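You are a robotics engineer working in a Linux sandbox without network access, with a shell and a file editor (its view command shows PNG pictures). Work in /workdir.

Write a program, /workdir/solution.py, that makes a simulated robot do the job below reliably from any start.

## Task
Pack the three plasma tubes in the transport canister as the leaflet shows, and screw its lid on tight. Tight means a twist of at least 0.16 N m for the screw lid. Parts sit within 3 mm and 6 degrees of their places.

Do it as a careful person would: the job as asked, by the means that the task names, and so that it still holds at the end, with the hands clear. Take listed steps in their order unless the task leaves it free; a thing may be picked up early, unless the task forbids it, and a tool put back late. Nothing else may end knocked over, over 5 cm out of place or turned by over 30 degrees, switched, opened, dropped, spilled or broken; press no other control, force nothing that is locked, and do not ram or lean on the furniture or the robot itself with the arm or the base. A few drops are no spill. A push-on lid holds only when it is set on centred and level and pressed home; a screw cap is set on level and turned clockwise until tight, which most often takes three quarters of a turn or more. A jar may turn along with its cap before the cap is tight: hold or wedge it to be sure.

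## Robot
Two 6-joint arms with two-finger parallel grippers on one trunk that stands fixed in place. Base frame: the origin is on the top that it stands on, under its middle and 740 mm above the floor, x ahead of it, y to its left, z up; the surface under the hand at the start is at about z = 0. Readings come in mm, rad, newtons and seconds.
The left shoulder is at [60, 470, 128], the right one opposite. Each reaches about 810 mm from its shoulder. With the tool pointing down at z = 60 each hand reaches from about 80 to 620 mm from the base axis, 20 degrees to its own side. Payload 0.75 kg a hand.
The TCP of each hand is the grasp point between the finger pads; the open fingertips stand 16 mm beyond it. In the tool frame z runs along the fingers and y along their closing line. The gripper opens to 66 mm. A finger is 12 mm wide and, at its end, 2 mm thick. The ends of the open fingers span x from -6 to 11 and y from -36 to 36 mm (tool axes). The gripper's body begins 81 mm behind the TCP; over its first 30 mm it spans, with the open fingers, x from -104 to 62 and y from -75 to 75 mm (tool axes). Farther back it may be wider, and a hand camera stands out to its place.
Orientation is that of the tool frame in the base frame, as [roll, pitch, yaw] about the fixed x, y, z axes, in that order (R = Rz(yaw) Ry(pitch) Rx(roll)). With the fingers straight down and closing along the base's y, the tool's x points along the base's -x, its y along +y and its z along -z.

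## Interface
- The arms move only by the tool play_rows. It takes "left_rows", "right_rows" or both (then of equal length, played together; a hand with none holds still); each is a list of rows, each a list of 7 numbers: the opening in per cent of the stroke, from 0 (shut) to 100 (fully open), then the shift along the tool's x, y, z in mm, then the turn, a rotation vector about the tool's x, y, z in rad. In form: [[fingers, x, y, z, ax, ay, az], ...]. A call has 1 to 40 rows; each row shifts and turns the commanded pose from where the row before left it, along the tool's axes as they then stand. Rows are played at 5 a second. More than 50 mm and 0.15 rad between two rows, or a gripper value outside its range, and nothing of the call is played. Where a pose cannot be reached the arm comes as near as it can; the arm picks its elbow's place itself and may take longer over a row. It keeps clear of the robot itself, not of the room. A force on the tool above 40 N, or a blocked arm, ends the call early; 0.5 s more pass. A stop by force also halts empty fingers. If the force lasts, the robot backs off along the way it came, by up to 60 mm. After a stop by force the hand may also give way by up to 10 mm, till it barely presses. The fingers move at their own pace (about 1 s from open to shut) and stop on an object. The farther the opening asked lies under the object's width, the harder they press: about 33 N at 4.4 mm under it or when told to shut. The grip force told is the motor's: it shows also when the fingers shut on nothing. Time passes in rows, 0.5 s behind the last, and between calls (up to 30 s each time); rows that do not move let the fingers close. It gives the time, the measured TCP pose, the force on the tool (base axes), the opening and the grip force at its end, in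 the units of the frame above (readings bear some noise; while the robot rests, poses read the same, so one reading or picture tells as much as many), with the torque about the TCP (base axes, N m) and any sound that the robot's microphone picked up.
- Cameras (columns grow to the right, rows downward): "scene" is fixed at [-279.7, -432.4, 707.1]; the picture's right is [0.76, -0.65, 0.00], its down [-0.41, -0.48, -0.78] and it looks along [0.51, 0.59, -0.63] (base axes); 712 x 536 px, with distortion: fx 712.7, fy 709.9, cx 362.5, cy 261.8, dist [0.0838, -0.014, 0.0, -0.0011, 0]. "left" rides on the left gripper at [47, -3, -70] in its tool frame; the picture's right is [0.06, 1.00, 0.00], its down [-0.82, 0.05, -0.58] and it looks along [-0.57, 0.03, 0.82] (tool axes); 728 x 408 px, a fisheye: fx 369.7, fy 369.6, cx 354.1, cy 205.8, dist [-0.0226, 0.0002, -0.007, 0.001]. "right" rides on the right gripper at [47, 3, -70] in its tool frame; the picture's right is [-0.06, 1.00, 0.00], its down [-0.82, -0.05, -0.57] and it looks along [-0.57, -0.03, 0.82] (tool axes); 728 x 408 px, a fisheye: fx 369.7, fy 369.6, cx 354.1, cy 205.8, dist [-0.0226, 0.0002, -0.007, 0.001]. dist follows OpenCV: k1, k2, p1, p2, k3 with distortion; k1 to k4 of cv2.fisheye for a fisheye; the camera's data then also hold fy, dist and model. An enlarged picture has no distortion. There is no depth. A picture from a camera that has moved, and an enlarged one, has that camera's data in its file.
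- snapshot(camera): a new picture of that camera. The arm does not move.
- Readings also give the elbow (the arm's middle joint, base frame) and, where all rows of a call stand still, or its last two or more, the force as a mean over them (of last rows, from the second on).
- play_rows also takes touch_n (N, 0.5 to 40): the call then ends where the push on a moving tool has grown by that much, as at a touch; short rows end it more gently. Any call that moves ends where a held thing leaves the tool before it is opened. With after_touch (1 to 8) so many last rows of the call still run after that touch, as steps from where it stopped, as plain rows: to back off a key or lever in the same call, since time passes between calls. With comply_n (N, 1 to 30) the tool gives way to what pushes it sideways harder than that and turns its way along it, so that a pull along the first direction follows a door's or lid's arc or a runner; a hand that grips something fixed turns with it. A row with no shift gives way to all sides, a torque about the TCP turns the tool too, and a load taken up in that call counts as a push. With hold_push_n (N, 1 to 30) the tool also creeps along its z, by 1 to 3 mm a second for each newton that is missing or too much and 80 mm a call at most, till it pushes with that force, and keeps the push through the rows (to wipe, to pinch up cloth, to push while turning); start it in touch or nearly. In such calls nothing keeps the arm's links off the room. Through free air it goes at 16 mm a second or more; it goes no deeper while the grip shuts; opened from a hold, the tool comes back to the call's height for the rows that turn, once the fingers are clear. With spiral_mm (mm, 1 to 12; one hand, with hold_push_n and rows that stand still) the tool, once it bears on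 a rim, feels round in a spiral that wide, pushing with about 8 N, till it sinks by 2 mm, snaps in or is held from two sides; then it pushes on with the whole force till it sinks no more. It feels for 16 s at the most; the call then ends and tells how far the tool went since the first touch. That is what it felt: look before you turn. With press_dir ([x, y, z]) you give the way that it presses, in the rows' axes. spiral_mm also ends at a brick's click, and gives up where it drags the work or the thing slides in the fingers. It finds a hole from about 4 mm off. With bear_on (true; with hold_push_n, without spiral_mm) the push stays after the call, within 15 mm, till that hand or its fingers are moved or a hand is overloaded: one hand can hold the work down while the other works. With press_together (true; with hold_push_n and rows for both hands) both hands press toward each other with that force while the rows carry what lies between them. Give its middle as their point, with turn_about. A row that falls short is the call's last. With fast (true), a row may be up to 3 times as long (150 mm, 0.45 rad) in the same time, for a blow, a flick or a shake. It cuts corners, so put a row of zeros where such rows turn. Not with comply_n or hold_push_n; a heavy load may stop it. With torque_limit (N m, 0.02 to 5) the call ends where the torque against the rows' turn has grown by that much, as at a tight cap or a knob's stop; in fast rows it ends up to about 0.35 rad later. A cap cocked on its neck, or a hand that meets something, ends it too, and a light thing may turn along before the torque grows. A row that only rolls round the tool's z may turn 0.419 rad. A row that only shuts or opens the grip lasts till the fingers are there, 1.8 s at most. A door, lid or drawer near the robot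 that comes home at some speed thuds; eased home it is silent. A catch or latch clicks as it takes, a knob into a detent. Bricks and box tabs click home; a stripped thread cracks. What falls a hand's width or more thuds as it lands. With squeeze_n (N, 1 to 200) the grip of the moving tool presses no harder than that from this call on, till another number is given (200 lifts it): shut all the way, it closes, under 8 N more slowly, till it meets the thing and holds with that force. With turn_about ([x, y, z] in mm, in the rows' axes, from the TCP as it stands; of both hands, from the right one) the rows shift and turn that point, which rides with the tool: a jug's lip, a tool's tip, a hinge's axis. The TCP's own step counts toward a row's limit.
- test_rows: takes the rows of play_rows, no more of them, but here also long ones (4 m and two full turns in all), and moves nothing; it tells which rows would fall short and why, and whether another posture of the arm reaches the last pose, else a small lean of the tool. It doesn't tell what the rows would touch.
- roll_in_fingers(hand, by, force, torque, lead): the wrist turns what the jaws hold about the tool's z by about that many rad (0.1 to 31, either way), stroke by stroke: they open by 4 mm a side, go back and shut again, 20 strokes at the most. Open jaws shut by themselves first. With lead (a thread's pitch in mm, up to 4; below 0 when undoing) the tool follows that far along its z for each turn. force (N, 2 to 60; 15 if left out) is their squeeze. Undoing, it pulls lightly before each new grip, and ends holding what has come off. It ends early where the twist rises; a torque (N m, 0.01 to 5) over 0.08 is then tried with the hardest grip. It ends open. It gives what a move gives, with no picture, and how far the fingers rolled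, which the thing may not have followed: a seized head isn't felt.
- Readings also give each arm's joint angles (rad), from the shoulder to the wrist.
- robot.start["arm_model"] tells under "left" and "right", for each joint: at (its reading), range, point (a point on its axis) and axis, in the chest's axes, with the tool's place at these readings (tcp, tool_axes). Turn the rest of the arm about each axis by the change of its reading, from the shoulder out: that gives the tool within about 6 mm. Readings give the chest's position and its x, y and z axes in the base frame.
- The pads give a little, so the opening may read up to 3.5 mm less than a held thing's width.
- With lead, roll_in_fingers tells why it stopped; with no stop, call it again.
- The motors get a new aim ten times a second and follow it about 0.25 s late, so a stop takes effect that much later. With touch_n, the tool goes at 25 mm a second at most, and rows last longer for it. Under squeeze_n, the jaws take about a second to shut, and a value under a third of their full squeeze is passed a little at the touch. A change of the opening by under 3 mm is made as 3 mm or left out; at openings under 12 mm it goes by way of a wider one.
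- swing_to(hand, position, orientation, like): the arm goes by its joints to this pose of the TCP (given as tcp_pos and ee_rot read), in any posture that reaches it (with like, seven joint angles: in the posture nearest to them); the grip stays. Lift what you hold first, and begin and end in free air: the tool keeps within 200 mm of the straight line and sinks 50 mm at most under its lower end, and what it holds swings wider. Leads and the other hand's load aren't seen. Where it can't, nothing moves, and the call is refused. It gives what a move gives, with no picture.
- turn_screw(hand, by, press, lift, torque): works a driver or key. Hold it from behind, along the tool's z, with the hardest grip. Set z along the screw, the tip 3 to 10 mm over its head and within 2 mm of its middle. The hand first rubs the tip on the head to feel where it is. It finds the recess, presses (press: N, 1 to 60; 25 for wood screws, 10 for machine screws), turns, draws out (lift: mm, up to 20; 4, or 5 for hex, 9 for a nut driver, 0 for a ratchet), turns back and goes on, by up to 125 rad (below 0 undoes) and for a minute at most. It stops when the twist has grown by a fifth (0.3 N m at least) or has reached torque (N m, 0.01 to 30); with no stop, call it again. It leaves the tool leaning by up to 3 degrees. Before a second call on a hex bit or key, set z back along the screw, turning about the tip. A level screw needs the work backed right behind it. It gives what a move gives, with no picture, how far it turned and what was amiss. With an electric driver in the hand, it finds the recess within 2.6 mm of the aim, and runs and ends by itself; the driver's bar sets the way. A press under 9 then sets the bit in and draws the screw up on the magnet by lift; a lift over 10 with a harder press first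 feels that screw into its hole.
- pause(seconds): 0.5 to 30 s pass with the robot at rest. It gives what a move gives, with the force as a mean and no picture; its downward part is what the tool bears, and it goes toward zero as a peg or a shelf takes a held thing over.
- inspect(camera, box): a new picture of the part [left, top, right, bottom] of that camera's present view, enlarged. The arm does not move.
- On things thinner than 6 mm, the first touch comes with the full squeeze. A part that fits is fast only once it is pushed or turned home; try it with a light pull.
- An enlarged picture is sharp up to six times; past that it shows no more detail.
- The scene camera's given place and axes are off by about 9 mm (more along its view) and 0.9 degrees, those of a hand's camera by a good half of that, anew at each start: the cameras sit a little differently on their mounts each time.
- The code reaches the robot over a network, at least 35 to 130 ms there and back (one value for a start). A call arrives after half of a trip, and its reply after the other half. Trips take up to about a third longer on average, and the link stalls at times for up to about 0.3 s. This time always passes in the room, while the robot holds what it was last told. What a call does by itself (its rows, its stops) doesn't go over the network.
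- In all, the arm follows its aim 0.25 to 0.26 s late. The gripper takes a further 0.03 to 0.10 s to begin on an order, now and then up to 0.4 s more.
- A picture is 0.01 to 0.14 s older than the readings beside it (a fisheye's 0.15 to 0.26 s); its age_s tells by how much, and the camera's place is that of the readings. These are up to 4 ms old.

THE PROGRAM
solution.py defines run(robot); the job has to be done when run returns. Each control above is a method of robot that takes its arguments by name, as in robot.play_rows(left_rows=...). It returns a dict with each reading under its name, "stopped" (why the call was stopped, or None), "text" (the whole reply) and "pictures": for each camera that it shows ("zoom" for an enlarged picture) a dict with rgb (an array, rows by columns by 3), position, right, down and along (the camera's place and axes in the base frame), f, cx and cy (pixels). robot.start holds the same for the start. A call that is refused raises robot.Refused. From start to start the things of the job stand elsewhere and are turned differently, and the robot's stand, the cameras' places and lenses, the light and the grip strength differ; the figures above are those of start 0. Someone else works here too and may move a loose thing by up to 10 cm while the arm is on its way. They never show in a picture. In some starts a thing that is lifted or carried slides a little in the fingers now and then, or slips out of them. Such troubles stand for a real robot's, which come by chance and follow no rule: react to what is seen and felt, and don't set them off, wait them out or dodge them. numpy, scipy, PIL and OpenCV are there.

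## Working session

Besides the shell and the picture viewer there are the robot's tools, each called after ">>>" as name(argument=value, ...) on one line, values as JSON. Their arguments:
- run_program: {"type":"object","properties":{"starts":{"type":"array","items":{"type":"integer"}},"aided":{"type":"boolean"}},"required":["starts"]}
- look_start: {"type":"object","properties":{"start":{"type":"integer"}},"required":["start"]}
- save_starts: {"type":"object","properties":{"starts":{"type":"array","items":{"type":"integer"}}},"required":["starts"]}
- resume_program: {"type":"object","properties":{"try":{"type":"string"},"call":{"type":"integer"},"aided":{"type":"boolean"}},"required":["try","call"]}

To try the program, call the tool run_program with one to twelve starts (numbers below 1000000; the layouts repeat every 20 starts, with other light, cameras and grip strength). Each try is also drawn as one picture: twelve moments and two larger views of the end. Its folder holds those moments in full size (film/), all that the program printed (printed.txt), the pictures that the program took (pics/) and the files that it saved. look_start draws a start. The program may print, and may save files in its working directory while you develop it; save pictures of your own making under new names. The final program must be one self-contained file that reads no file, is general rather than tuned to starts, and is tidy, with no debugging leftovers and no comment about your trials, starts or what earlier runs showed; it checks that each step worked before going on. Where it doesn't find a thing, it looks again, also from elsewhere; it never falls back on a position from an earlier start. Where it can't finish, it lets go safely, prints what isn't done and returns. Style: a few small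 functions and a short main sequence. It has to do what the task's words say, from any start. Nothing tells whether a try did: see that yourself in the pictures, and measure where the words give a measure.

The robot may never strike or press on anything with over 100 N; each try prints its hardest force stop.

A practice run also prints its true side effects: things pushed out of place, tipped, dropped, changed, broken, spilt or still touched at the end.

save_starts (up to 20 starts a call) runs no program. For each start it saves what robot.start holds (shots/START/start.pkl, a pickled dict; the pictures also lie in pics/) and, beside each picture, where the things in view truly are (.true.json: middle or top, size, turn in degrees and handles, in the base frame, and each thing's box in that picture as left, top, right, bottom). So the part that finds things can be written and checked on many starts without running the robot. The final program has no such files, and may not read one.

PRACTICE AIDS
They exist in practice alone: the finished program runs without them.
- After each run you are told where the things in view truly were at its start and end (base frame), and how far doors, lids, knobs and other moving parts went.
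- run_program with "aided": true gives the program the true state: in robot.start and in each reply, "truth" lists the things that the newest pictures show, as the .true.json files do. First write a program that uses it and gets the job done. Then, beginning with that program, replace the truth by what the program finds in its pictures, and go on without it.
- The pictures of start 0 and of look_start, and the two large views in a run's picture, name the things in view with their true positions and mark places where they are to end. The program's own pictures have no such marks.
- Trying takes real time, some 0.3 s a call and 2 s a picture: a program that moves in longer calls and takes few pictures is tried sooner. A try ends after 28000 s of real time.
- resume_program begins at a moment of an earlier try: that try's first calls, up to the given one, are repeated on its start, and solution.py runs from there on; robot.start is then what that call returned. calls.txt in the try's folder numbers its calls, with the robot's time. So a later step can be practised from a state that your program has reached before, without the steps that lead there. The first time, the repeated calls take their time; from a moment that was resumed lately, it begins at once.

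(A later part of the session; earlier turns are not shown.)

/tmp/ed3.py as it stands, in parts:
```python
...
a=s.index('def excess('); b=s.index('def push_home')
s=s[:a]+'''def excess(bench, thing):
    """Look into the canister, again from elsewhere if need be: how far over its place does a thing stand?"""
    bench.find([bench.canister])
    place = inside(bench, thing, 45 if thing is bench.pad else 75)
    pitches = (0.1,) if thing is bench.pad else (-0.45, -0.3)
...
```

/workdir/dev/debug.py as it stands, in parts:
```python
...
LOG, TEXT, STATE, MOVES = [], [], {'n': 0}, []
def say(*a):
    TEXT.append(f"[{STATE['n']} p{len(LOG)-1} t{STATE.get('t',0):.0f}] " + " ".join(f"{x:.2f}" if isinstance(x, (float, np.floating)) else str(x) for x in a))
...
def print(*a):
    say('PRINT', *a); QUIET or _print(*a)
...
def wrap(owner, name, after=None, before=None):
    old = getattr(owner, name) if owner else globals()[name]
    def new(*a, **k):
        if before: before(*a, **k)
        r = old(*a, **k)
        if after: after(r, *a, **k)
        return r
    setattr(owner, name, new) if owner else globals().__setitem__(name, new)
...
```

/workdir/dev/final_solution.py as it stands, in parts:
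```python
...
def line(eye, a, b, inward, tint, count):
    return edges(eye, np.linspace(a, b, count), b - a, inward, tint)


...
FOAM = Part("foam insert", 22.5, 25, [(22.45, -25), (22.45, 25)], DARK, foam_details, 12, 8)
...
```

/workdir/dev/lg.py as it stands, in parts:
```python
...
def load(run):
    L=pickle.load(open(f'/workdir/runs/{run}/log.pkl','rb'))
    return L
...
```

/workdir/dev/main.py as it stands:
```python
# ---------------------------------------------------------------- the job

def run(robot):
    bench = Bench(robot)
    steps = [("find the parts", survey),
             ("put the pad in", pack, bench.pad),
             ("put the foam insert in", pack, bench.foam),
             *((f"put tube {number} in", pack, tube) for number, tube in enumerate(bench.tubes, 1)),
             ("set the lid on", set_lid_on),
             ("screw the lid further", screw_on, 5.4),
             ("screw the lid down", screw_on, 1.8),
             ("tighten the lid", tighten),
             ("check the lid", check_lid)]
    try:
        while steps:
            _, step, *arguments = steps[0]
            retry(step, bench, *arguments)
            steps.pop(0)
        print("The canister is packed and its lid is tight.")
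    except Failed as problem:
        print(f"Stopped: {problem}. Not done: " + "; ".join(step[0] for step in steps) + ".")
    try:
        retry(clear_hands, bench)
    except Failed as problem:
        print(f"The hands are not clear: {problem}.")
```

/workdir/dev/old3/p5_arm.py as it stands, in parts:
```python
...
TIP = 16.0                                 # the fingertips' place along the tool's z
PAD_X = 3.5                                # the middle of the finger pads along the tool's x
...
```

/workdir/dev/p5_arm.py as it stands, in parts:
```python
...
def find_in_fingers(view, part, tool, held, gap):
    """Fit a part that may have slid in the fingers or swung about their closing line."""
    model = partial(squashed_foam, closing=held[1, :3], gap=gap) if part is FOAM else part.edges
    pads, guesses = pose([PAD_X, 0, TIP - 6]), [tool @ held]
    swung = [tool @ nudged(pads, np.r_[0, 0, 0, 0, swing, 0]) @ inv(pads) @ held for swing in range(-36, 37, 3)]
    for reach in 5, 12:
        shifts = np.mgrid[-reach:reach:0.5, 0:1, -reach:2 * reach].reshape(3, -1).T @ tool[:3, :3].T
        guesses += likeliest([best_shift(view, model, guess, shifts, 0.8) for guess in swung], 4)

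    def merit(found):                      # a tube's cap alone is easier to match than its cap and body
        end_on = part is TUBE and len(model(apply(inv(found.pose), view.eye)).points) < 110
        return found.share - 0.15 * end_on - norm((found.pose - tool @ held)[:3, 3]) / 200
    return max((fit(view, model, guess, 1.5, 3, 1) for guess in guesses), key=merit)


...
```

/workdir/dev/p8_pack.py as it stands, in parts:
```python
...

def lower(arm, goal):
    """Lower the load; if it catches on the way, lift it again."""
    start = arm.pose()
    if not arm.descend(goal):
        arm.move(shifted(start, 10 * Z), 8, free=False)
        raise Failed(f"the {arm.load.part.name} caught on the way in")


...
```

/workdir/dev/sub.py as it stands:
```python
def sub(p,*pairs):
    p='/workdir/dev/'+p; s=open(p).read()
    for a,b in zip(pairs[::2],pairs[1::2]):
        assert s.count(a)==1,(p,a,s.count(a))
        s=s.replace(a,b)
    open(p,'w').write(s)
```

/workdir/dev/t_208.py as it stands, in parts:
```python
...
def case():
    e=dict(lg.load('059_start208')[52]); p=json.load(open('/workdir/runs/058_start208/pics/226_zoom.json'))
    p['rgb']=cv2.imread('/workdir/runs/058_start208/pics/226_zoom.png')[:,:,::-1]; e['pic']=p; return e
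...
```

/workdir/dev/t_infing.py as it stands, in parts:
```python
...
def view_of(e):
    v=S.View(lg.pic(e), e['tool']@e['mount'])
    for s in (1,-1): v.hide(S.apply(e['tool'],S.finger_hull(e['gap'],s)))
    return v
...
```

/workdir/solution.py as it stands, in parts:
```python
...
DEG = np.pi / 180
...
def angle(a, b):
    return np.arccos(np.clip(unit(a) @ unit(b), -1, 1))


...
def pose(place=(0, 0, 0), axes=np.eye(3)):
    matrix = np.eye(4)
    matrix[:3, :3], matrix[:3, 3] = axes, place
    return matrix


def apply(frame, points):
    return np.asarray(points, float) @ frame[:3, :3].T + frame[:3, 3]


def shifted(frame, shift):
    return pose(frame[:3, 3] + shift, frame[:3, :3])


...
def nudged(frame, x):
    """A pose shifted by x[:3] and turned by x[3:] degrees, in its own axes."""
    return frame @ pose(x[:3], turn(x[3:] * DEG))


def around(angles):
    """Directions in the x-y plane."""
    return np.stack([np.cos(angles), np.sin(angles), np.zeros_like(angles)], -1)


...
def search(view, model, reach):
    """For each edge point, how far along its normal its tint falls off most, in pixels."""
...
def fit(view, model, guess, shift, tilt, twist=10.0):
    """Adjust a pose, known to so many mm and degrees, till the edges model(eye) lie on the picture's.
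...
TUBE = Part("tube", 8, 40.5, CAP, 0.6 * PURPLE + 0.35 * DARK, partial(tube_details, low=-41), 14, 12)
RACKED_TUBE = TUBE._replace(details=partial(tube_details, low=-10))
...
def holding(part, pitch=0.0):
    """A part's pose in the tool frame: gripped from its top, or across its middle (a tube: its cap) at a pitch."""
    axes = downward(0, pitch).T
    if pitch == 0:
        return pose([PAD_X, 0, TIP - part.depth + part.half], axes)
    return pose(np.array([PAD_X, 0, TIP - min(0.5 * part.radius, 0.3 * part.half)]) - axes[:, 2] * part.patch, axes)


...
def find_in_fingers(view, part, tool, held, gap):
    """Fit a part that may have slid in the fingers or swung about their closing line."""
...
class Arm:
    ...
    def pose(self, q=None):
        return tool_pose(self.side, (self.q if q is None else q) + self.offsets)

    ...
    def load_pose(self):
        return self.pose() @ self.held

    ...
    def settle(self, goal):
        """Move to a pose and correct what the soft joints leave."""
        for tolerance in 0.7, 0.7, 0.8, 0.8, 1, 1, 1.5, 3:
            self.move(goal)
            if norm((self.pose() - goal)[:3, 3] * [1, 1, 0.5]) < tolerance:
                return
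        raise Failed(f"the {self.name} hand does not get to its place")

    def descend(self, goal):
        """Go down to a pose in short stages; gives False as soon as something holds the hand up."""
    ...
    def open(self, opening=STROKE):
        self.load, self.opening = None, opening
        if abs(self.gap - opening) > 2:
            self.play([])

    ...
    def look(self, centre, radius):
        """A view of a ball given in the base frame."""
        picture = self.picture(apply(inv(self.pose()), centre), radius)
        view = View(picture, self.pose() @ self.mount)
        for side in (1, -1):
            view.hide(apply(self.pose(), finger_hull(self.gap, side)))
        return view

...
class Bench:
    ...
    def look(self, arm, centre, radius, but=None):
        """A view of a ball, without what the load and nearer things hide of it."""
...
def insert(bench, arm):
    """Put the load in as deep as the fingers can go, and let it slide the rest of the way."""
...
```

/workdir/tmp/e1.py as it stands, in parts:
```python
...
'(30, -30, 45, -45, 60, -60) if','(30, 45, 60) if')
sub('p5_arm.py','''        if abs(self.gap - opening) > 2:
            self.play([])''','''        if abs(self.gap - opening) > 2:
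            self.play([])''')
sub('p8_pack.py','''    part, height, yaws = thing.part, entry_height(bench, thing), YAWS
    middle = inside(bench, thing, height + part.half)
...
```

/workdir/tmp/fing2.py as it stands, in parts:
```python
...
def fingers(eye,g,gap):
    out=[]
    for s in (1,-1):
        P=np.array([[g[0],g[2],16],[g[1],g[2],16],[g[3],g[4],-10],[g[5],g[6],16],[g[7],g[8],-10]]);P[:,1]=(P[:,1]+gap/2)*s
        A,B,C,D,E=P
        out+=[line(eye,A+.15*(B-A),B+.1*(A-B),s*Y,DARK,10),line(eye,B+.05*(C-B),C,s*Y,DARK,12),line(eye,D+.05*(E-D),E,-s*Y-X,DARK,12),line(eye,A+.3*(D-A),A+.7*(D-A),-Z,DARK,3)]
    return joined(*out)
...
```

```bash
cd /workdir; cat dev/p2_edges.py dev/p3_parts.py; cat dev/t_208.py; cat dev/t_infing2.py; cat dev/build.sh; cat dev/sub.py
```

```text
# ---------------------------------------------------------------- edge fitting

BRIGHT = np.array([1, 1, 1]) / 3          # tints: weights on the logarithms of red, green, blue
DARK = -BRIGHT
YELLOW = np.array([-1.2, 2.2, -1.0])
ORANGE = np.array([1.0, -0.6, -0.4])
PURPLE = np.array([0.6, -1.2, 0.6])
TAN = np.array([1.0, 0, -1.0])
ANY = np.zeros(3)                         # an edge between any two colours

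Edges = namedtuple("Edges", "points normals tints")
Fit = namedtuple("Fit", "pose share visible")


class View:
    """An undistorted picture, the camera's pose, and the pixels that the hand hides."""

    def __init__(self, picture, camera):
        self.rgb = cv2.GaussianBlur(picture["rgb"].astype(np.float32), (0, 0), 1.0)
        self.f, self.middle = picture["f"], np.array([picture["cx"], picture["cy"]])
        self.eye, self.axes = camera[:3, 3], camera[:3, :3]
        self.size = np.array(self.rgb.shape[1::-1])
        self.hidden = np.zeros(self.rgb.shape[:2], np.uint8)

    def project(self, points):
        p = (points - self.eye) @ self.axes
        return p[..., :2] / np.maximum(p[..., 2:], 1.0) * self.f + self.middle

    def scale(self, point):
        """Pixels to the mm near a point."""
        return self.f / max((point - self.eye) @ self.axes[:, 2], 20.0)

    def hide(self, points, grow=4):
        ahead = points[(points - self.eye) @ self.axes[:, 2] > 10]
        if len(ahead):
            hull = cv2.convexHull(np.clip(self.project(ahead), -2e4, 2e4).astype(np.int32))
            cv2.fillConvexPoly(self.hidden, hull, 1)
            cv2.polylines(self.hidden, [hull], True, 1, 2 * grow)

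    def shows(self, pixels):
        inside = np.all((pixels > 2) & (pixels < self.size - 3), -1)
        u, v = np.moveaxis(np.clip(pixels, 0, self.size - 1).astype(int), -1, 0)
        return inside & (self.hidden[v, u] == 0)

    def colours(self, pixels):
        """Colours at an n x m array of pixels."""
        return cv2.remap(self.rgb, pixels.astype(np.float32), None, cv2.INTER_LINEAR,
                         borderMode=cv2.BORDER_REPLICATE)

    def tint_at(self, points, tint):
        """A tint's strength at an n x m array of points; not a number where they are hidden."""
        pixels = self.project(points)
        return np.where(self.shows(pixels), shades(self.colours(pixels)) @ tint, np.nan)


def shades(rgb):
    return np.log(rgb + 12)


def edges(eye, points, tangents, inward, tint):
    """Edge points with the outward normals of their planes of sight; the tint lies inward."""
    normals = unit(np.cross(points - eye, tangents))
    normals *= -np.sign(np.sum(normals * inward, -1, keepdims=True))
    return Edges(points, normals, np.tile(tint, (len(points), 1)))


def joined(*lists):
    return Edges(*map(np.vstack, zip(*lists)))


def only(model, keep):
    return Edges(*(values[keep] for values in model))


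def line(eye, a, b, inward, tint, count):
    return edges(eye, np.linspace(a, b, count), b - a, inward, tint)


def circle(eye, centre, radius, tint, count):
    out = around(np.arange(count) * 2 * np.pi / count)
    return edges(eye, centre + radius * out, np.cross(Z, out), -out, tint)


def near_side(eye, model):
    """Which points on a cylinder round the z axis have their wall turned toward the eye."""
    return np.sum((eye - model.points)[:, :2] * model.points[:, :2], 1) > 0


def surface(profile, count=72):
    """Points on the solid of revolution of a list of (radius, height)."""
    out = around(np.arange(count) * 2 * np.pi / count)
    return np.vstack([radius * out + height * Z for radius, height in profile])


def outline(eye, profile, tint, count):
    """Evenly spaced points on the silhouette of a convex solid of revolution."""
    points = surface(profile)
    middle = points.mean(0)
    seen = (points - eye) @ turn_onto(Z, middle - eye)
    flat = seen[:, :2] / np.maximum(seen[:, 2:], 1.0)
    hull = cv2.convexHull(flat.astype(np.float32), returnPoints=False)[:, 0]
    hull = np.r_[hull, hull[0]]
    along = np.r_[0, np.cumsum(norm(np.diff(flat[hull], axis=0), axis=1))] + 1e-9 * np.arange(len(hull))
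    index = np.interp((np.arange(count) + 0.5) / count * along[-1], along, np.arange(len(hull)))
    first, second = points[hull[index.astype(int)]], points[hull[index.astype(int) + 1]]
    samples = first + index[:, None] % 1 * (second - first)
    return edges(eye, samples, second - first, middle - samples, tint)


def falls(model, change):
    """How much each edge point's tint falls off, given changes of colour with the points last but one."""
    return np.where(model.tints.any(1), np.sum(change * model.tints, -1), np.abs(change).mean(-1))


def search(view, model, reach):
    """For each edge point, how far along its normal its tint falls off most, in pixels."""
    pixels, across = view.project(model.points), unit((model.normals @ view.axes)[:, :2])
    steps = np.arange(-np.ceil(reach) - 4, np.ceil(reach) + 4.1, 0.5)
    track = pixels[:, None] + across[:, None] * steps[:, None]
    rgb = view.colours(track)
    change, steps = shades(rgb[:, :-8]) - shades(rgb[:, 8:]), steps[4:-4]
    fall = falls(model, change.swapaxes(0, 1)).T * view.shows(track[:, 4:-4])
    best = np.argmax(fall * np.exp(-0.5 * (steps / reach) ** 2), 1)
    slope = norm(rgb[:, 2:-6] - rgb[:, 6:-2], axis=-1)
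    weight = slope ** 4 * (np.abs(steps - steps[best, None]) <= 2) + 1e-9
    clear = fall[np.arange(len(best)), best] > 0.05
    return weight @ steps / weight.sum(1), across, clear & view.shows(pixels)


def fit(view, model, guess, shift, tilt, twist=10.0):
    """Adjust a pose, known to so many mm and degrees, till the edges model(eye) lie on the picture's.

    Gives it with the share of the visible edge points that match and the share that is visible.
    """
    spread, x = np.array([shift, shift, shift, tilt, tilt, twist], float), np.zeros(6)
    scale = view.scale(guess[:3, 3])
    reach, close = np.clip(shift * scale, 3, 40), max(1.5, 0.4 * scale)
    for width in np.r_[np.geomspace(reach, close + 1, int(2 + 2 * np.log2(reach))), close + 1]:
        frame = nudged(guess, x)
        local = model(apply(inv(frame), view.eye))
        placed = Edges(apply(frame, local.points), local.normals @ frame[:3, :3].T, local.tints)
        miss, across, good = search(view, placed, width)
        pixels, step = view.project(placed.points), np.zeros(6)
        slopes = np.array([np.sum((view.project(apply(nudged(guess, x + dx), local.points)) - pixels) * across, 1)
                           for dx in 0.01 * np.eye(6)]).T / 0.01
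        for tolerance in (width, width / 2, width / 3, width / 3):
            weight = good / (1 + ((miss - slopes @ step) / tolerance) ** 2) ** 2 / (1 + width / 3) ** 2
            step = np.linalg.solve(slopes.T * weight @ slopes + np.diag(spread ** -2),
                                   slopes.T @ (weight * miss) - x / spread ** 2)
        x = x + step
    matched, visible = good / (1 + ((miss - slopes @ step) / close) ** 4), view.shows(pixels)
    return Fit(nudged(guess, x), matched.sum() / max(visible.sum(), 1), visible.mean())


def best_shift(view, model, guess, shifts, width=1.5):
    """The guess, shifted to where the model's tints fall off most within so many mm, and how much."""
    local = model(apply(inv(guess), view.eye))
    across = unit((local.normals @ guess[:3, :3].T @ view.axes)[:, :2]) * width * view.scale(guess[:3, 3])
    pixels = view.project(apply(guess, local.points) + shifts[:, None])
    change = shades(view.colours(pixels - across)) - shades(view.colours(pixels + across))
    scores = np.mean(np.tanh(3 * falls(local, change)) * view.shows(pixels), 1)
    return shifted(guess, shifts[np.argmax(scores)]), scores.max()


def likeliest(scored, count):
    """The best few of some poses with scores."""
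    return [guess for guess, _ in sorted(scored, key=lambda pair: -pair[1])[:count]]


# ---------------------------------------------------------------- the parts

class Part(namedtuple("Part", "name radius half profile tint details depth squeeze")):
    """A round part. Its origin is its middle, and its z axis points to the end that belongs on top.

    The profile is that of its tinted piece. It is gripped depth mm below its top with squeeze newtons.
    """

    def edges(self, eye):
        return joined(outline(eye, self.profile, self.tint, 90), *self.details(eye))

    def hull(self, frame):
        return apply(frame, surface([(self.radius, -self.half), (self.radius, self.half)], 24))

    def foot(self, frame):
        """The height of its lowest point."""
        return self.hull(frame)[:, 2].min()

    @property
    def size(self):
        return np.hypot(self.radius, self.half)

    @property
    def opening(self):
        return min(2 * self.radius + 14, STROKE)

    @property
    def patch(self):
        """The middle of its tinted piece, along its axis."""
        return (self.profile[0][1] + self.profile[-1][1]) / 2


def rounded(radius, top, bevel):
    return [(radius - bevel * (1 - np.cos(a)), top - bevel * (1 - np.sin(a))) for a in np.linspace(0, np.pi / 2, 4)]


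def canister_details(eye):
    return [circle(eye, 30 * Z, 23.5, DARK, 70)]


def pad_details(eye):
    shoulder_line = circle(eye, 6.5 * np.sign(eye[2]) * Z, 22.45, ANY, 50)
    return [only(shoulder_line, near_side(eye, shoulder_line))]


def foam_holes(eye):
    return [circle(eye, (hole - 0.5 * Z) * [1, 1, np.sign(eye[2])], 6.75, DARK, 16) for hole in HOLES]


def foam_details(eye):
    return foam_holes(eye) if abs(eye[2]) - 25 > 0.4 * norm(eye) else []


def tube_details(eye, low):
    body = outline(eye, [(6.5, 23)] + [(r, -z) for r, z in rounded(6.5, 40.5, 6.5)], ANY, 90)
    body.tints[body.points[:, 2] < -18] = TAN
    return [only(body, (body.points[:, 2] > low) & (body.points[:, 2] < 14))]


def sheet_edges(eye):
    sides = zip(SHEET, np.roll(SHEET, 1, 0))
    return joined(*(line(eye, a, b, SHEET.mean(0) - (a + b) / 2, BRIGHT, 30) for a, b in sides))


SHEET = np.array([[0, -210, 2], [0, 210, 2], [151, 210, 263], [151, -210, 263.0]])     # the leaflet, leaning back
HOLES = 12 * around(np.arange(3) * 2 * np.pi / 3) + 25 * Z
CAP = [(7, 23.5), (7.8, 24.5)] + rounded(7.8, 40.5, 2)
CANISTER = Part("canister", 26.5, 31, [(26.5, -31), (26.5, 31)], ANY, canister_details, 20, 20)
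PAD = Part("pad", 22.5, 8, [(21, -8), (22.45, -6.5), (22.45, 6.5), (21, 8)], YELLOW, pad_details, 9.5, 5)
FOAM = Part("foam insert", 22.5, 25, [(22.45, -25), (22.45, 25)], DARK, foam_details, 12, 8)
TUBE = Part("tube", 8, 40.5, CAP, 0.6 * PURPLE + 0.35 * DARK, partial(tube_details, low=-41), 14, 12)
RACKED_TUBE = TUBE._replace(details=partial(tube_details, low=-10))
LID = Part("lid", 30, 29.5, [(29.7, -29.5), (30, -29)] + rounded(30, 29.5, 3.5), ORANGE, lambda eye: [], 24, 200)
REVERSIBLE = PAD, FOAM                     # either end may be on top

# Heights of the middles of the packed parts, and of the lid when set on and when screwed down.
PAD_HOME, FOAM_HOME, TUBE_HOME, LID_SET_ON, LID_HOME = 12.0, 45.0, 60.5, 86.0, 79.7
THREAD = 0.52                              # mm of travel to a rad


import sys,json,cv2
sys.path.insert(0,'/workdir'); sys.path.insert(0,'/workdir/dev')
import solution as S, numpy as np, lg
from numpy.linalg import inv,norm
from t_infing import view_of
np.set_printoptions(precision=2,suppress=True,linewidth=200)
def case():
    e=dict(lg.load('059_start208')[52]); p=json.load(open('/workdir/runs/058_start208/pics/226_zoom.json'))
    p['rgb']=cv2.imread('/workdir/runs/058_start208/pics/226_zoom.png')[:,:,::-1]; e['pic']=p; return e
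if __name__=='__main__':
    e=case(); fits=[]; old=S.fit
    def spy(*a,**k):
        r=old(*a,**k); fits.append(r); return r
    S.fit=spy; v=view_of(e); held=S.holding(S.TUBE)
    r=S.find_in_fingers(v,S.TUBE,e['tool'],held,e['gap'])
    im=e['pic']['rgb'][:,:,::-1].copy()
    for q in fits:
        h=inv(e['tool'])@q.pose; print(h[:3,3],np.degrees(h[:2,2]),'%.3f'%q.share,'foot',S.apply(h,-40.5*S.Z),'<<' if q is r else '')
    for q,c in ((fits[0],(0,255,0)),(r,(0,0,255))):
        for u,w in v.project(S.apply(q.pose,S.TUBE.edges(S.apply(inv(q.pose),v.eye)).points)): cv2.circle(im,(int(u*8),int(w*8)),6,c,-1,cv2.LINE_AA,3)
    cv2.imwrite('/workdir/tmp/s.png',cv2.resize(np.hstack([e['pic']['rgb'][250:600,260:480,::-1],im[250:600,260:480]]),None,fx=2,fy=2,interpolation=cv2.INTER_CUBIC))
import sys,glob,re
sys.path.insert(0,'/workdir'); sys.path.insert(0,'/workdir/dev')
import solution as S, numpy as np, lg
from t_infing import view_of
from numpy.linalg import inv,norm
fits=[]; old=S.fit
def spy(*a,**k):
    r=old(*a,**k); fits.append(r); return r
S.fit=spy
for f in sorted(sum((glob.glob(g+'/say.txt') for g in sys.argv[1:]),[])):
    run=f.split('/')[-2]; L=None; part=None; out=[]
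    for l in open(f):
        m=re.search(r'gripped (\w+) (\w+)',l)
        if m: part=m[2]
        m=re.search(r' p(\d+) t\d+\]\s+load \[(.*?)\] ax\[(.*?)\] (\S+)',l)
        if m and part=='tube':
            L=L or lg.load(run); e=L[int(m[1])]
            c=S.apply(inv(e['tool']),e['args'][0])
            best=min(range(-150,151,15),key=lambda p:norm(S.holding(S.TUBE,p*S.DEG)[:3,3]-c))
            held=S.holding(S.TUBE,best*S.DEG)
            v=view_of(e); fits.clear()
            r=S.find_in_fingers(v,S.TUBE,e['tool'],held,e['gap'])
            n=lambda q:len(S.TUBE.edges(S.apply(inv(q.pose),v.eye)).points)
            ang=lambda q:np.degrees(np.arctan2((inv(e['tool'])@q.pose)[0,2],-(inv(e['tool'])@q.pose)[2,2]))
            sc=lambda q:q.share-norm((q.pose-e['tool']@held)[:3,3])/200
            eo=max([sc(q) for q in fits if n(q)<110],default=0); sv=max([sc(q) for q in fits if n(q)>=110],default=0)
            out.append('%d>%.0f side %.2f end %.2f'%(best,ang(r),sv,eo))
    print(run,' | '.join(out),flush=True)
#!/bin/bash
# build.sh main.py [final]
cd /workdir
if [ "$2" = final ]; then cat dev/p[0-9]_*.py $1 > solution.py; else cat dev/p[0-9]_*.py $1 dev/debug.py > solution.py; fi
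python3 -m py_compile solution.py && wc -l solution.py
def sub(p,*pairs):
    p='/workdir/dev/'+p; s=open(p).read()
    for a,b in zip(pairs[::2],pairs[1::2]):
        assert s.count(a)==1,(p,a,s.count(a))
        s=s.replace(a,b)
    open(p,'w').write(s)
```

```bash
cd /workdir; cat dev/t_infing.py | head -40; cat dev/debug.py; cat tmp/t.py; cat dev/inject3.py
```

```text
import sys,glob,re
sys.path.insert(0,'/workdir'); sys.path.insert(0,'/workdir/dev')
import solution as S, numpy as np, lg
from numpy.linalg import inv,norm
np.set_printoptions(precision=2,suppress=True,linewidth=200)
def view_of(e):
    v=S.View(lg.pic(e), e['tool']@e['mount'])
    for s in (1,-1): v.hide(S.apply(e['tool'],S.finger_hull(e['gap'],s)))
    return v
if __name__=='__main__':
  for f in sorted(sum((glob.glob(g+'/say.txt') for g in sys.argv[1:]),[])):
    run=f.split('/')[-2]; L=None; part=None
    for l in open(f):
        m=re.search(r'gripped (\w+) (\w+)',l)
        if m: part=m[2]
        m=re.search(r' p(\d+) t\d+\]\s+load \[(.*?)\] ax\[(.*?)\] (\S+)',l)
        if m and part=='tube':
            a=np.array(m[3].split(),float)
            if abs(a[0])>0.25:
                L=L or lg.load(run); e=L[int(m[1])]
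                c=S.apply(inv(e['tool']),e['args'][0])
                best=min(range(-150,151,15),key=lambda p:norm(S.holding(S.TUBE,p*S.DEG)[:3,3]-c))
                held=S.holding(S.TUBE,best*S.DEG)
                v=view_of(e)
                r=S.find_in_fingers(v,S.TUBE,e['tool'],held,e['gap'])
                p=S.fit(v,S.TUBE.edges,e['tool']@held,1.5,3,1)
                n=lambda q:len(S.TUBE.edges(S.apply(inv(q.pose),v.eye)).points)
                ang=lambda q:np.degrees(np.arctan2((inv(e['tool'])@q.pose)[0,2],-(inv(e['tool'])@q.pose)[2,2]))
                print(run,'p',m[1],'plan',best,'off %.0f'%norm(held[:3,3]-c),'| chosen %.0f share %.2f n %d'%(ang(r),r.share,n(r)),'| planned %.0f share %.2f n %d'%(ang(p),p.share,n(p)))


# ---- development logging
import pickle, time
np.set_printoptions(precision=2, suppress=True, linewidth=200)
LOG, TEXT, STATE, MOVES = [], [], {'n': 0}, []
def say(*a):
    TEXT.append(f"[{STATE['n']} p{len(LOG)-1} t{STATE.get('t',0):.0f}] " + " ".join(f"{x:.2f}" if isinstance(x, (float, np.floating)) else str(x) for x in a))
_print = print
QUIET = False
def print(*a):
    say('PRINT', *a); QUIET or _print(*a)
class Spy:
    def __init__(s, robot):
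        s._r, s.start, s.Refused = robot, robot.start, robot.Refused
        STATE['truth'] = robot.start.get('truth')
    def __getattr__(s, name):
        def call(**kw):
            STATE['n'] += 1
            r = getattr(s._r, name)(**kw)
            if r.get('truth') and r.get('pictures'): STATE['truth'] = r['truth']
            if 'time_s' in r: STATE['read'] = {k: v for k, v in r.items() if k not in ('pictures', 'truth')}; STATE['t'] = r['time_s']
            if 'out of reach' in r['text']: say('SHORT', [l[:230] for l in r['text'].split('\n') if 'out of reach' in l])
            if r.get('stopped'): say('STOPPED', name, r['stopped'][:200])
            snd = [l[:160] for l in r['text'].split('\n') if l.strip() and not l.startswith(('left', 'right', 'time_s', 'chest', 'stop')) and name not in ('inspect', 'snapshot')]
            if snd and name != 'swing_to': say('TEXT', snd)
            if name in ('inspect', 'snapshot'):
                p = dict(list(r['pictures'].values())[0]); p['jpg'] = cv2.imencode('.jpg', p.pop('rgb')[:, :, ::-1], [1, 95, cv2.IMWRITE_JPEG_SAMPLING_FACTOR, cv2.IMWRITE_JPEG_SAMPLING_FACTOR_444])[1].tobytes()
                LOG.append(dict(n=STATE['n'], cam=kw['camera'], pic=p, truth=r.get('truth'), read=STATE.get('read'), fits=[], step=STATE.get('step')))
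            return r
        return call
def fp(T): return 'None' if T is None else f"{np.round(T[:3,3],1)} ax{np.round(T[:3,2],2)}"
def tru(name, near=None):
    T = [t for t in STATE['truth'] or [] if name.split()[0] in t['name'] and 'board' not in t['name'] and 'leaflet' not in t['name']]
    if near is not None: T.sort(key=lambda t: np.linalg.norm(np.array(t['centre'][:2]) - near[:2]))
    return f"T{T[0]['centre']} t{T[0]['tilt']} y{T[0]['yaw']}" if T else ''
def wrap(owner, name, after=None, before=None):
    old = getattr(owner, name) if owner else globals()[name]
    def new(*a, **k):
        if before: before(*a, **k)
        r = old(*a, **k)
        if after: after(r, *a, **k)
        return r
    setattr(owner, name, new) if owner else globals().__setitem__(name, new)
def _looked(v, self, *a):
    v.entry = LOG[-1]; v.entry['view'] = dict(eye=v.eye, axes=v.axes)
    LOG[-1].update(tool=self.pose(), mount=self.mount.copy(), gap=self.gap, q=self.q.copy(), offsets=self.offsets.copy(), args=a)
wrap(Arm, 'look', _looked)
def _fitted(r, view, model, *a, **k):
    e = getattr(view, 'entry', LOG[-1])
    e['fits'].append((view.project(apply(r.pose, model(apply(inv(r.pose), view.eye)).points)).astype(np.float32), r.share))
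    e['hidden'] = np.packbits(view.hidden[::4, ::4]); STATE['fit'] = r
wrap(None, 'fit', _fitted)
def _rwu(r, view, part, found):
    getattr(view, 'entry', LOG[-1])['fits'].append((view.project(apply(r.pose, part.edges(apply(inv(r.pose), view.eye)).points)).astype(np.float32), r.share))
    say('  see', part.name, fp(r.pose), r.share, r.visible, 'FLIP' * int(r.pose[:3, 2] @ found.pose[:3, 2] < 0), tru(part.name, r.pose[:3, 3]))
wrap(None, 'right_way_up', _rwu)
wrap(Arm, 'find_mount', lambda r, a: say('mount', a.name, STATE['fit'].share))
wrap(None, 'calibrate', lambda r, b, a: say('calib', a.name, a.offsets / DEG, b.canister.place))
wrap(None, 'check_load', lambda r, a: say('  load', fp(a.held), STATE['fit'].share, STATE['fit'].visible, 'gap', a.gap))
wrap(None, 'close_on', lambda r, b, a, t, h, p: say('  gripped', a.name, t.part.name, 'gap', a.gap, 'cost', p.cost, 'bend', p.bend, 'off', (inv(t.pose) @ a.pose() @ h)[:3, 3], 'q', a.q))
wrap(None, 'lower', lambda r, a, g: say('  lowered', (a.pose() - g)[:3, 3], STATE['read'][a.name + '_ft_force']), lambda a, g: say('  hover', (a.pose() - g)[:3, 3]))
wrap(None, 'excess', lambda r, b, t: say('  excess', t.part.name, r, tru(t.part.name, inside(b, t, 50))))
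wrap(None, 'see_holes', lambda r, b, a: say('  holes', np.degrees(np.arctan2(b.holes[1, 0], b.holes[0, 0]))))
wrap(None, 'stand', lambda r, a, *k: say('  stood'))
wrap(None, 'pry', lambda r, a: say('  pried'))
wrap(None, 'plan_tightening', lambda r, *a: say('  tightening', r[0].name, r[1].cost, r[1].bend, r[3].cost, r[4] - r[0].heading(a[0].lid.place)))
wrap(None, 'twist_tight', lambda r, a: say('  twist', r, STATE.pop('tz')))
wrap(Arm, 'roll_to', lambda r, a, j: STATE.setdefault('tz', []).append(a.torque))
def _step(step, *a, **k):
    STATE['step'] = step.__name__; say('STEP', *(x.part.name for x in a if isinstance(x, Thing)), *[n for n, f in globals().items() if f is step][:1])
wrap(None, 'retry', None, _step)
def _played(r, self, rows, **k):
    n = self.name; R = STATE['read']
    MOVES.append(dict(n=STATE['n'], arm=n, aim=self.aim.copy(), q=self.q.copy(), at=self.pose()[:3, 3], F=R[n+'_ft_force'], T=R[n+'_wrist_torque'], gap=self.gap))
wrap(Arm, 'play', _played)
_run = run
def run(robot):
    t0 = time.time()
    try:
        _run(Spy(robot))
    except Exception:
        import traceback; say(traceback.format_exc()); _print('CRASH', traceback.format_exc()[-400:])
    say('END real', time.time() - t0)
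    pickle.dump(LOG, open('log.pkl', 'wb')); pickle.dump(MOVES, open('moves.pkl', 'wb')); open('say.txt', 'w').write("\n".join(TEXT) + "\n")
wrap(None, 'find_leaflet', lambda r, b, a: say('leaflet', a.name, b.leaflet[:2, 3], np.degrees(np.arctan2(b.leaflet[1, 0], b.leaflet[0, 0]))))
wrap(None, 'agree', lambda r, b, a, p: say('agree', p[0] - p[1], b.left.offsets[0] / DEG, b.right.offsets[0] / DEG))
def _inf(r, view, part, *a):
    STATE['fit'] = r; view.entry['fits'].append((view.project(apply(r.pose, part.edges(apply(inv(r.pose), view.eye)).points)).astype(np.float32), r.share))
wrap(None, 'find_in_fingers', _inf)
import sys; sys.path.insert(0,'/workdir/dev')
from t_208 import *
e=case(); v=view_of(e); held=S.holding(S.TUBE); pads=S.pose([S.PAD_X,0,10]); tool=e['tool']
for lean in -3,-2,-1,0,1,2,3:
    o=[]
    for sw in -3,0,3:
        g=tool@S.nudged(pads,np.r_[0,0,0,lean,sw,0])@inv(pads)@held
        shifts=np.mgrid[-5:5:0.5,0:1,-5:10].reshape(3,-1).T@tool[:3,:3].T
        g2,sc=S.best_shift(v,S.TUBE.edges,g,shifts,0.8)
        for gg in g,g2:
            q=S.fit(v,S.TUBE.edges,gg,1.5,3,1); h=inv(tool)@q.pose; o.append('%.2f[%.1f %.1f]'%(q.share,*S.apply(h,-40.5*S.Z)[:2]))
        o.append('s%.3f |'%sc)
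    print(lean,*o)


# ---- development only: let the foam and a tube fall on their sides, to practise the recovery
def _inject(robot):
    rng = np.random.default_rng(int(abs(robot.start['left_tcp_pos'][0]) * 10) + SALT)
    todo = {'foam insert': 0, 'tube': rng.integers(0, 3)}
    def taken(r, bench, arm, thing, *a):
        name = thing.part.name
        if name not in todo: return
        todo[name] -= 1
        if todo[name] != -1: return
        for _ in range(200):
            near = np.array([rng.uniform(80, 260), rng.uniform(-120, 200), 0])
            place = bench.free_place(thing, near, norm((TABLE - shoulder(arm.side))[..., :2], axis=-1) < 480)
            yaw = arm.heading(place) + rng.uniform(-1.5, 1.5)
            low = pose(place, downward(yaw, rng.choice([-1, 1]) * (0.5 if name == 'tube' else 0.95))) @ pose(-20 * Z)
            low = shifted(low, (12 - thing.part.foot(low @ arm.held)) * Z)
            if bench.rate(arm, [low, shifted(low, 60 * Z)], 1, 66, None) < 3: break
        bench.go(arm, shifted(low, 60 * Z)); arm.move(low)
        say('DROP at', arm.load_pose()[:3, 3])
        arm.opening = min(arm.gap + 25, 66); load, arm.load = arm.load, None; arm.play([]); arm.move(shifted(arm.pose(), 60 * Z)); arm.load = load; arm.opening = 0.0; arm.play([])
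    wrap(None, 'take', taken)
_run2 = run
def run(robot):
    _inject(robot); _run2(robot)
```

```bash
cd /workdir; python3 tmp/t.py; cat > dev/t_lean.py <<'EOF'
import sys,glob,re,pickle,os
sys.path.insert(0,'/workdir'); sys.path.insert(0,'/workdir/dev')
import solution as S, numpy as np, lg
from t_infing import view_of
from t_208 import case
from numpy.linalg import inv,norm
from multiprocessing import Pool
def cases(globs):
    out=[('208',0,case())]
    for f in sorted(sum((glob.glob(g+'/say.txt') for g in globs),[])):
        run=f.split('/')[-2]; L=None; part=None
        for l in open(f):
            m=re.search(r'gripped (\w+) (\w+)',l)
            if m: part=m[2]
            m=re.search(r' p(\d+) t\d+\]\s+load \[(.*?)\] ax\[(.*?)\] (\S+)',l)
            if m and part=='tube':
                L=L or lg.load(run); e=L[int(m[1])]
                if 'args' in e and 'tool' in e: out.append((run,int(m[1]),{k:e[k] for k in ('pic','tool','mount','gap','args')}))
    return out
def work(c):
    run,i,e=c
    cc=S.apply(inv(e['tool']),e['args'][0])
    best=min(range(-150,151,15),key=lambda p:norm(S.holding(S.TUBE,p*S.DEG)[:3,3]-cc))
    held=S.holding(S.TUBE,best*S.DEG); v=view_of(e); tool=e['tool']
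    r=S.find_in_fingers(v,S.TUBE,tool,held,e['gap'])
    pads=S.pose([S.PAD_X,0,10]); more={}
    for lean in -3,-2,-1,1,2,3:
        g=tool@S.nudged(pads,np.r_[0,0,0,lean,0,0])@inv(pads)@held
        q=S.fit(v,S.TUBE.edges,g,1.5,3,1); more[lean]=(q.share,inv(tool)@q.pose)
    return run,i,best,(r.share,inv(tool)@r.pose),more
if __name__=='__main__':
    C=cases(sys.argv[1:]); print(len(C))
    with Pool(os.cpu_count()) as p: R=p.map(work,C)
    pickle.dump(R,open('/workdir/tmp/lean.pkl','wb'))
EOF
nproc; time python3 dev/t_lean.py 'runs/04[5-9]_*' 'runs/05[0-35-79]_*'
```

```text
-3 0.94[5.4 1.7] 0.94[5.4 1.7] s0.413 | 0.94[5.5 1.7] 0.93[5.5 1.7] s0.416 | 0.94[5.5 1.7] 0.93[5.5 1.7] s0.436 |
-2 0.94[5.4 1.7] 0.93[5.5 1.6] s0.462 | 0.94[5.5 1.7] 0.93[5.5 1.7] s0.517 | 0.94[5.5 1.7] 0.71[4.3 1.8] s0.466 |
-1 0.48[1.6 -0.3] 0.93[5.5 1.6] s0.515 | 0.94[5.5 1.7] 0.94[5.5 1.7] s0.551 | 0.94[5.5 1.7] 0.70[4.0 1.9] s0.501 |
0 0.47[1.5 -0.3] 0.62[3.8 -0.9] s0.502 | 0.61[4.4 -0.9] 0.93[5.4 1.7] s0.488 | 0.94[5.5 1.7] 0.70[3.6 1.9] s0.462 |
1 0.50[1.7 -0.4] 0.63[4.2 -0.9] s0.447 | 0.61[4.3 -1.0] 0.62[4.4 -1.1] s0.437 | 0.60[7.0 -1.5] 0.49[8.4 -1.8] s0.411 |
2 0.54[3.1 -0.8] 0.64[4.0 -1.2] s0.431 | 0.61[4.4 -1.1] 0.59[5.9 -1.2] s0.425 | 0.59[7.3 -1.7] 0.55[9.9 -2.2] s0.409 |
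3 0.53[3.7 -0.8] 0.62[4.0 -1.3] s0.378 | 0.62[5.0 -1.2] 0.59[5.9 -1.5] s0.401 | 0.57[8.4 -2.2] 0.56[10.0 -2.5] s0.397 |
2
242
real	3m12.579s
user	6m2.116s
sys	0m15.375s
```

```bash
cd /workdir; cat > tmp/t2.py <<'EOF'
import pickle,numpy as np,sys
sys.path.insert(0,'/workdir'); import solution as S
R=pickle.load(open('/workdir/tmp/lean.pkl','rb'))
np.set_printoptions(precision=1,suppress=True,linewidth=200)
foot=lambda h:S.apply(h,-40.5*S.Z)
n=0
old=[];new={k:[] for k in ((2,),(1,),(1,2),(1,3),(1,2,3))}
for run,i,best,(s,h),more in R:
    old.append(s)
    for k in new: new[k].append(max([s]+[more[l*sg][0] for l in k for sg in (1,-1)]))
    l=max(more,key=lambda l:more[l][0]); s2,h2=more[l]
    if s2>s+0.03:
        n+=1; print(run,i,best,'%.2f'%s,foot(h),'-> lean',l,'%.2f'%s2,foot(h2),'d',foot(h2)-foot(h))
print(n,len(R))
print('old',np.percentile(old,[0,2,5,10,25,50])*100)
for k in new: print(k,np.percentile(new[k],[0,2,5,10,25,50])*100)
EOF
python3 tmp/t2.py
```

```text
208 0 0 0.67 [ 0.3 -0.3 76.9] -> lean -3 0.94 [ 5.5  1.7 80.8] d [5.2 2.  3.9]
057_start174 60 0 0.87 [ 4.7 -0.7 80.1] -> lean -3 0.91 [ 4.7 -0.5 80.1] d [-0.   0.2  0.1]
2 242
old [67.1 77.8 78.7 81.2 84.  87.5]
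(2,) [72.  78.  79.3 81.5 84.1 87.8]
(1,) [71.9 78.  78.7 81.3 84.1 87.7]
(1, 2) [72.  78.  79.3 81.5 84.1 87.8]
(1, 3) [71.9 78.  79.5 81.5 84.2 87.8]
(1, 2, 3) [72.  78.  79.5 81.6 84.2 87.8]
```

```bash
cd /workdir/dev; python3 - <<'EOF'
from sub import sub
sub('p5_arm.py','''    """Fit a part that may have slid in the fingers or swung about their closing line."""
    model = partial(squashed_foam, closing=held[1, :3], gap=gap) if part is FOAM else part.edges
    pads, guesses = pose([PAD_X, 0, TIP - 6]), [tool @ held]
    swung = [tool @ nudged(pads, np.r_[0, 0, 0, 0, swing, 0]) @ inv(pads) @ held for swing in range(-36, 37, 3)]
    for reach in 5, 12:
''','''    """Fit a part that may have slid in the fingers or swung about their closing line, and may lean a little."""
    model = partial(squashed_foam, closing=held[1, :3], gap=gap) if part is FOAM else part.edges
    pads = pose([PAD_X, 0, TIP - 6])

    def turned(lean, swing):
        return tool @ nudged(pads, np.r_[0, 0, 0, lean, swing, 0]) @ inv(pads) @ held
    guesses = [turned(lean, 0) for lean in ((0, -2, 2) if part is TUBE else (0,))]
    swung = [turned(0, swing) for swing in range(-36, 37, 3)]
    for reach in 5, 12:
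''')
EOF
cd ..; cat > tmp/t3.py <<'EOF'
import pickle,glob,re,numpy as np
out=[]
for f in sorted(glob.glob('/workdir/runs/05[0-79]_*/say.txt')+glob.glob('/workdir/runs/04[5-9]_*/say.txt')):
    try: M=pickle.load(open(f.replace('say.txt','moves.pkl'),'rb'))
    except Exception: continue
    part=None
    for l in open(f):
        m=re.search(r'gripped (\w+) (\w+)',l)
        if m: part=m[2]
        n=re.match(r'\[(\d+) ',l)
        if 'hover' in l: n0=int(n[1])
        if ' lowered' in l and part=='tube':
            g=[m['gap'] for m in M if n0<=m['n']<=int(n[1])]
            out.append((g[0],min(g)-g[0],max(g)-g[0],f.split('/')[-2]))
print(len(out)); a=np.array([o[:3] for o in out]); print(np.percentile(a,[0,1,5,50,95,99,100],axis=0).round(2))
print([o for o in out if o[1]<-0.4])
EOF
python3 tmp/t3.py
```

```text
244
[[14.3 -0.3  0. ]
 [14.4  0.   0. ]
 [14.4  0.   0. ]
 [14.6  0.   0. ]
 [14.8  0.   0. ]
 [14.9  0.   0. ]
 [14.9  0.   0.3]]
[]
```

```bash
cd /workdir/dev; python3 - <<'EOF'
from sub import sub
sub('p8_pack.py','''def lower(arm, goal):
    """Lower the load; if it catches on the way, lift it again."""
    start = arm.pose()
    if not arm.descend(goal):
''','''def tube_gave_way(arm, gap):
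    """Whether a tube that was held with this gap has slid off its cap or swung in the fingers."""
    frame = arm.load_pose()
    found = fit(arm.look(frame[:3, 3], TUBE.size + 14), RACKED_TUBE.edges, frame, 1.5, 3, 1)
    return arm.gap < gap - 1 or found.share < 0.4 or angle(found.pose[:3, 2], frame[:3, 2]) > 8 * DEG


def lower(arm, goal):
    """Lower the load; if it catches on the way, lift it again."""
    start, gap = arm.pose(), arm.gap
    if not arm.descend(goal) or arm.load.part is TUBE and tube_gave_way(arm, gap):
''')
s=open('debug.py').read()
s+='''def _gave(r, a, gap):
    f = STATE['fit']; h = inv(a.pose()) @ f.pose
    say('  gave', r, 'gap', a.gap - gap, 'share', f.share, f.visible, 'angle', angle(h[:3, 2], a.held[:3, 2]) / DEG, 'shift', apply(h, 32 * Z) - apply(a.held, 32 * Z))
wrap(None, 'tube_gave_way', _gave)
'''
open('debug.py','w').write(s)
open('inject4.py','w').write('''

# ---- development only: aim one tube beside its hole, to practise the recovery
def _inject(robot):
    rng = np.random.default_rng(int(abs(robot.start['left_tcp_pos'][0]) * 10))
    todo = {'n': rng.integers(0, 3)}
    old = globals()['bring_over']
    def wrong(bench, arm):
        at = old(bench, arm)
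        if arm.load.part is not TUBE: return at
        todo['n'] -= 1
        if todo['n'] != -1: return at
        off = rng.uniform(5, 8) * around(rng.uniform(0, 6.28))
        say('MISS by', off, 'in tool', off @ arm.pose()[:3, :3])
        arm.settle(shifted(at(74), off))
        return lambda foot: shifted(at(foot), off)
    globals()['bring_over'] = wrong
_run2 = run
def run(robot):
    _inject(robot); _run2(robot)
''')
EOF
cd ..; dev/build.sh dev/main.py; cat dev/inject4.py >> solution.py; python3 -m py_compile solution.py
```

```text
1830 solution.py
```

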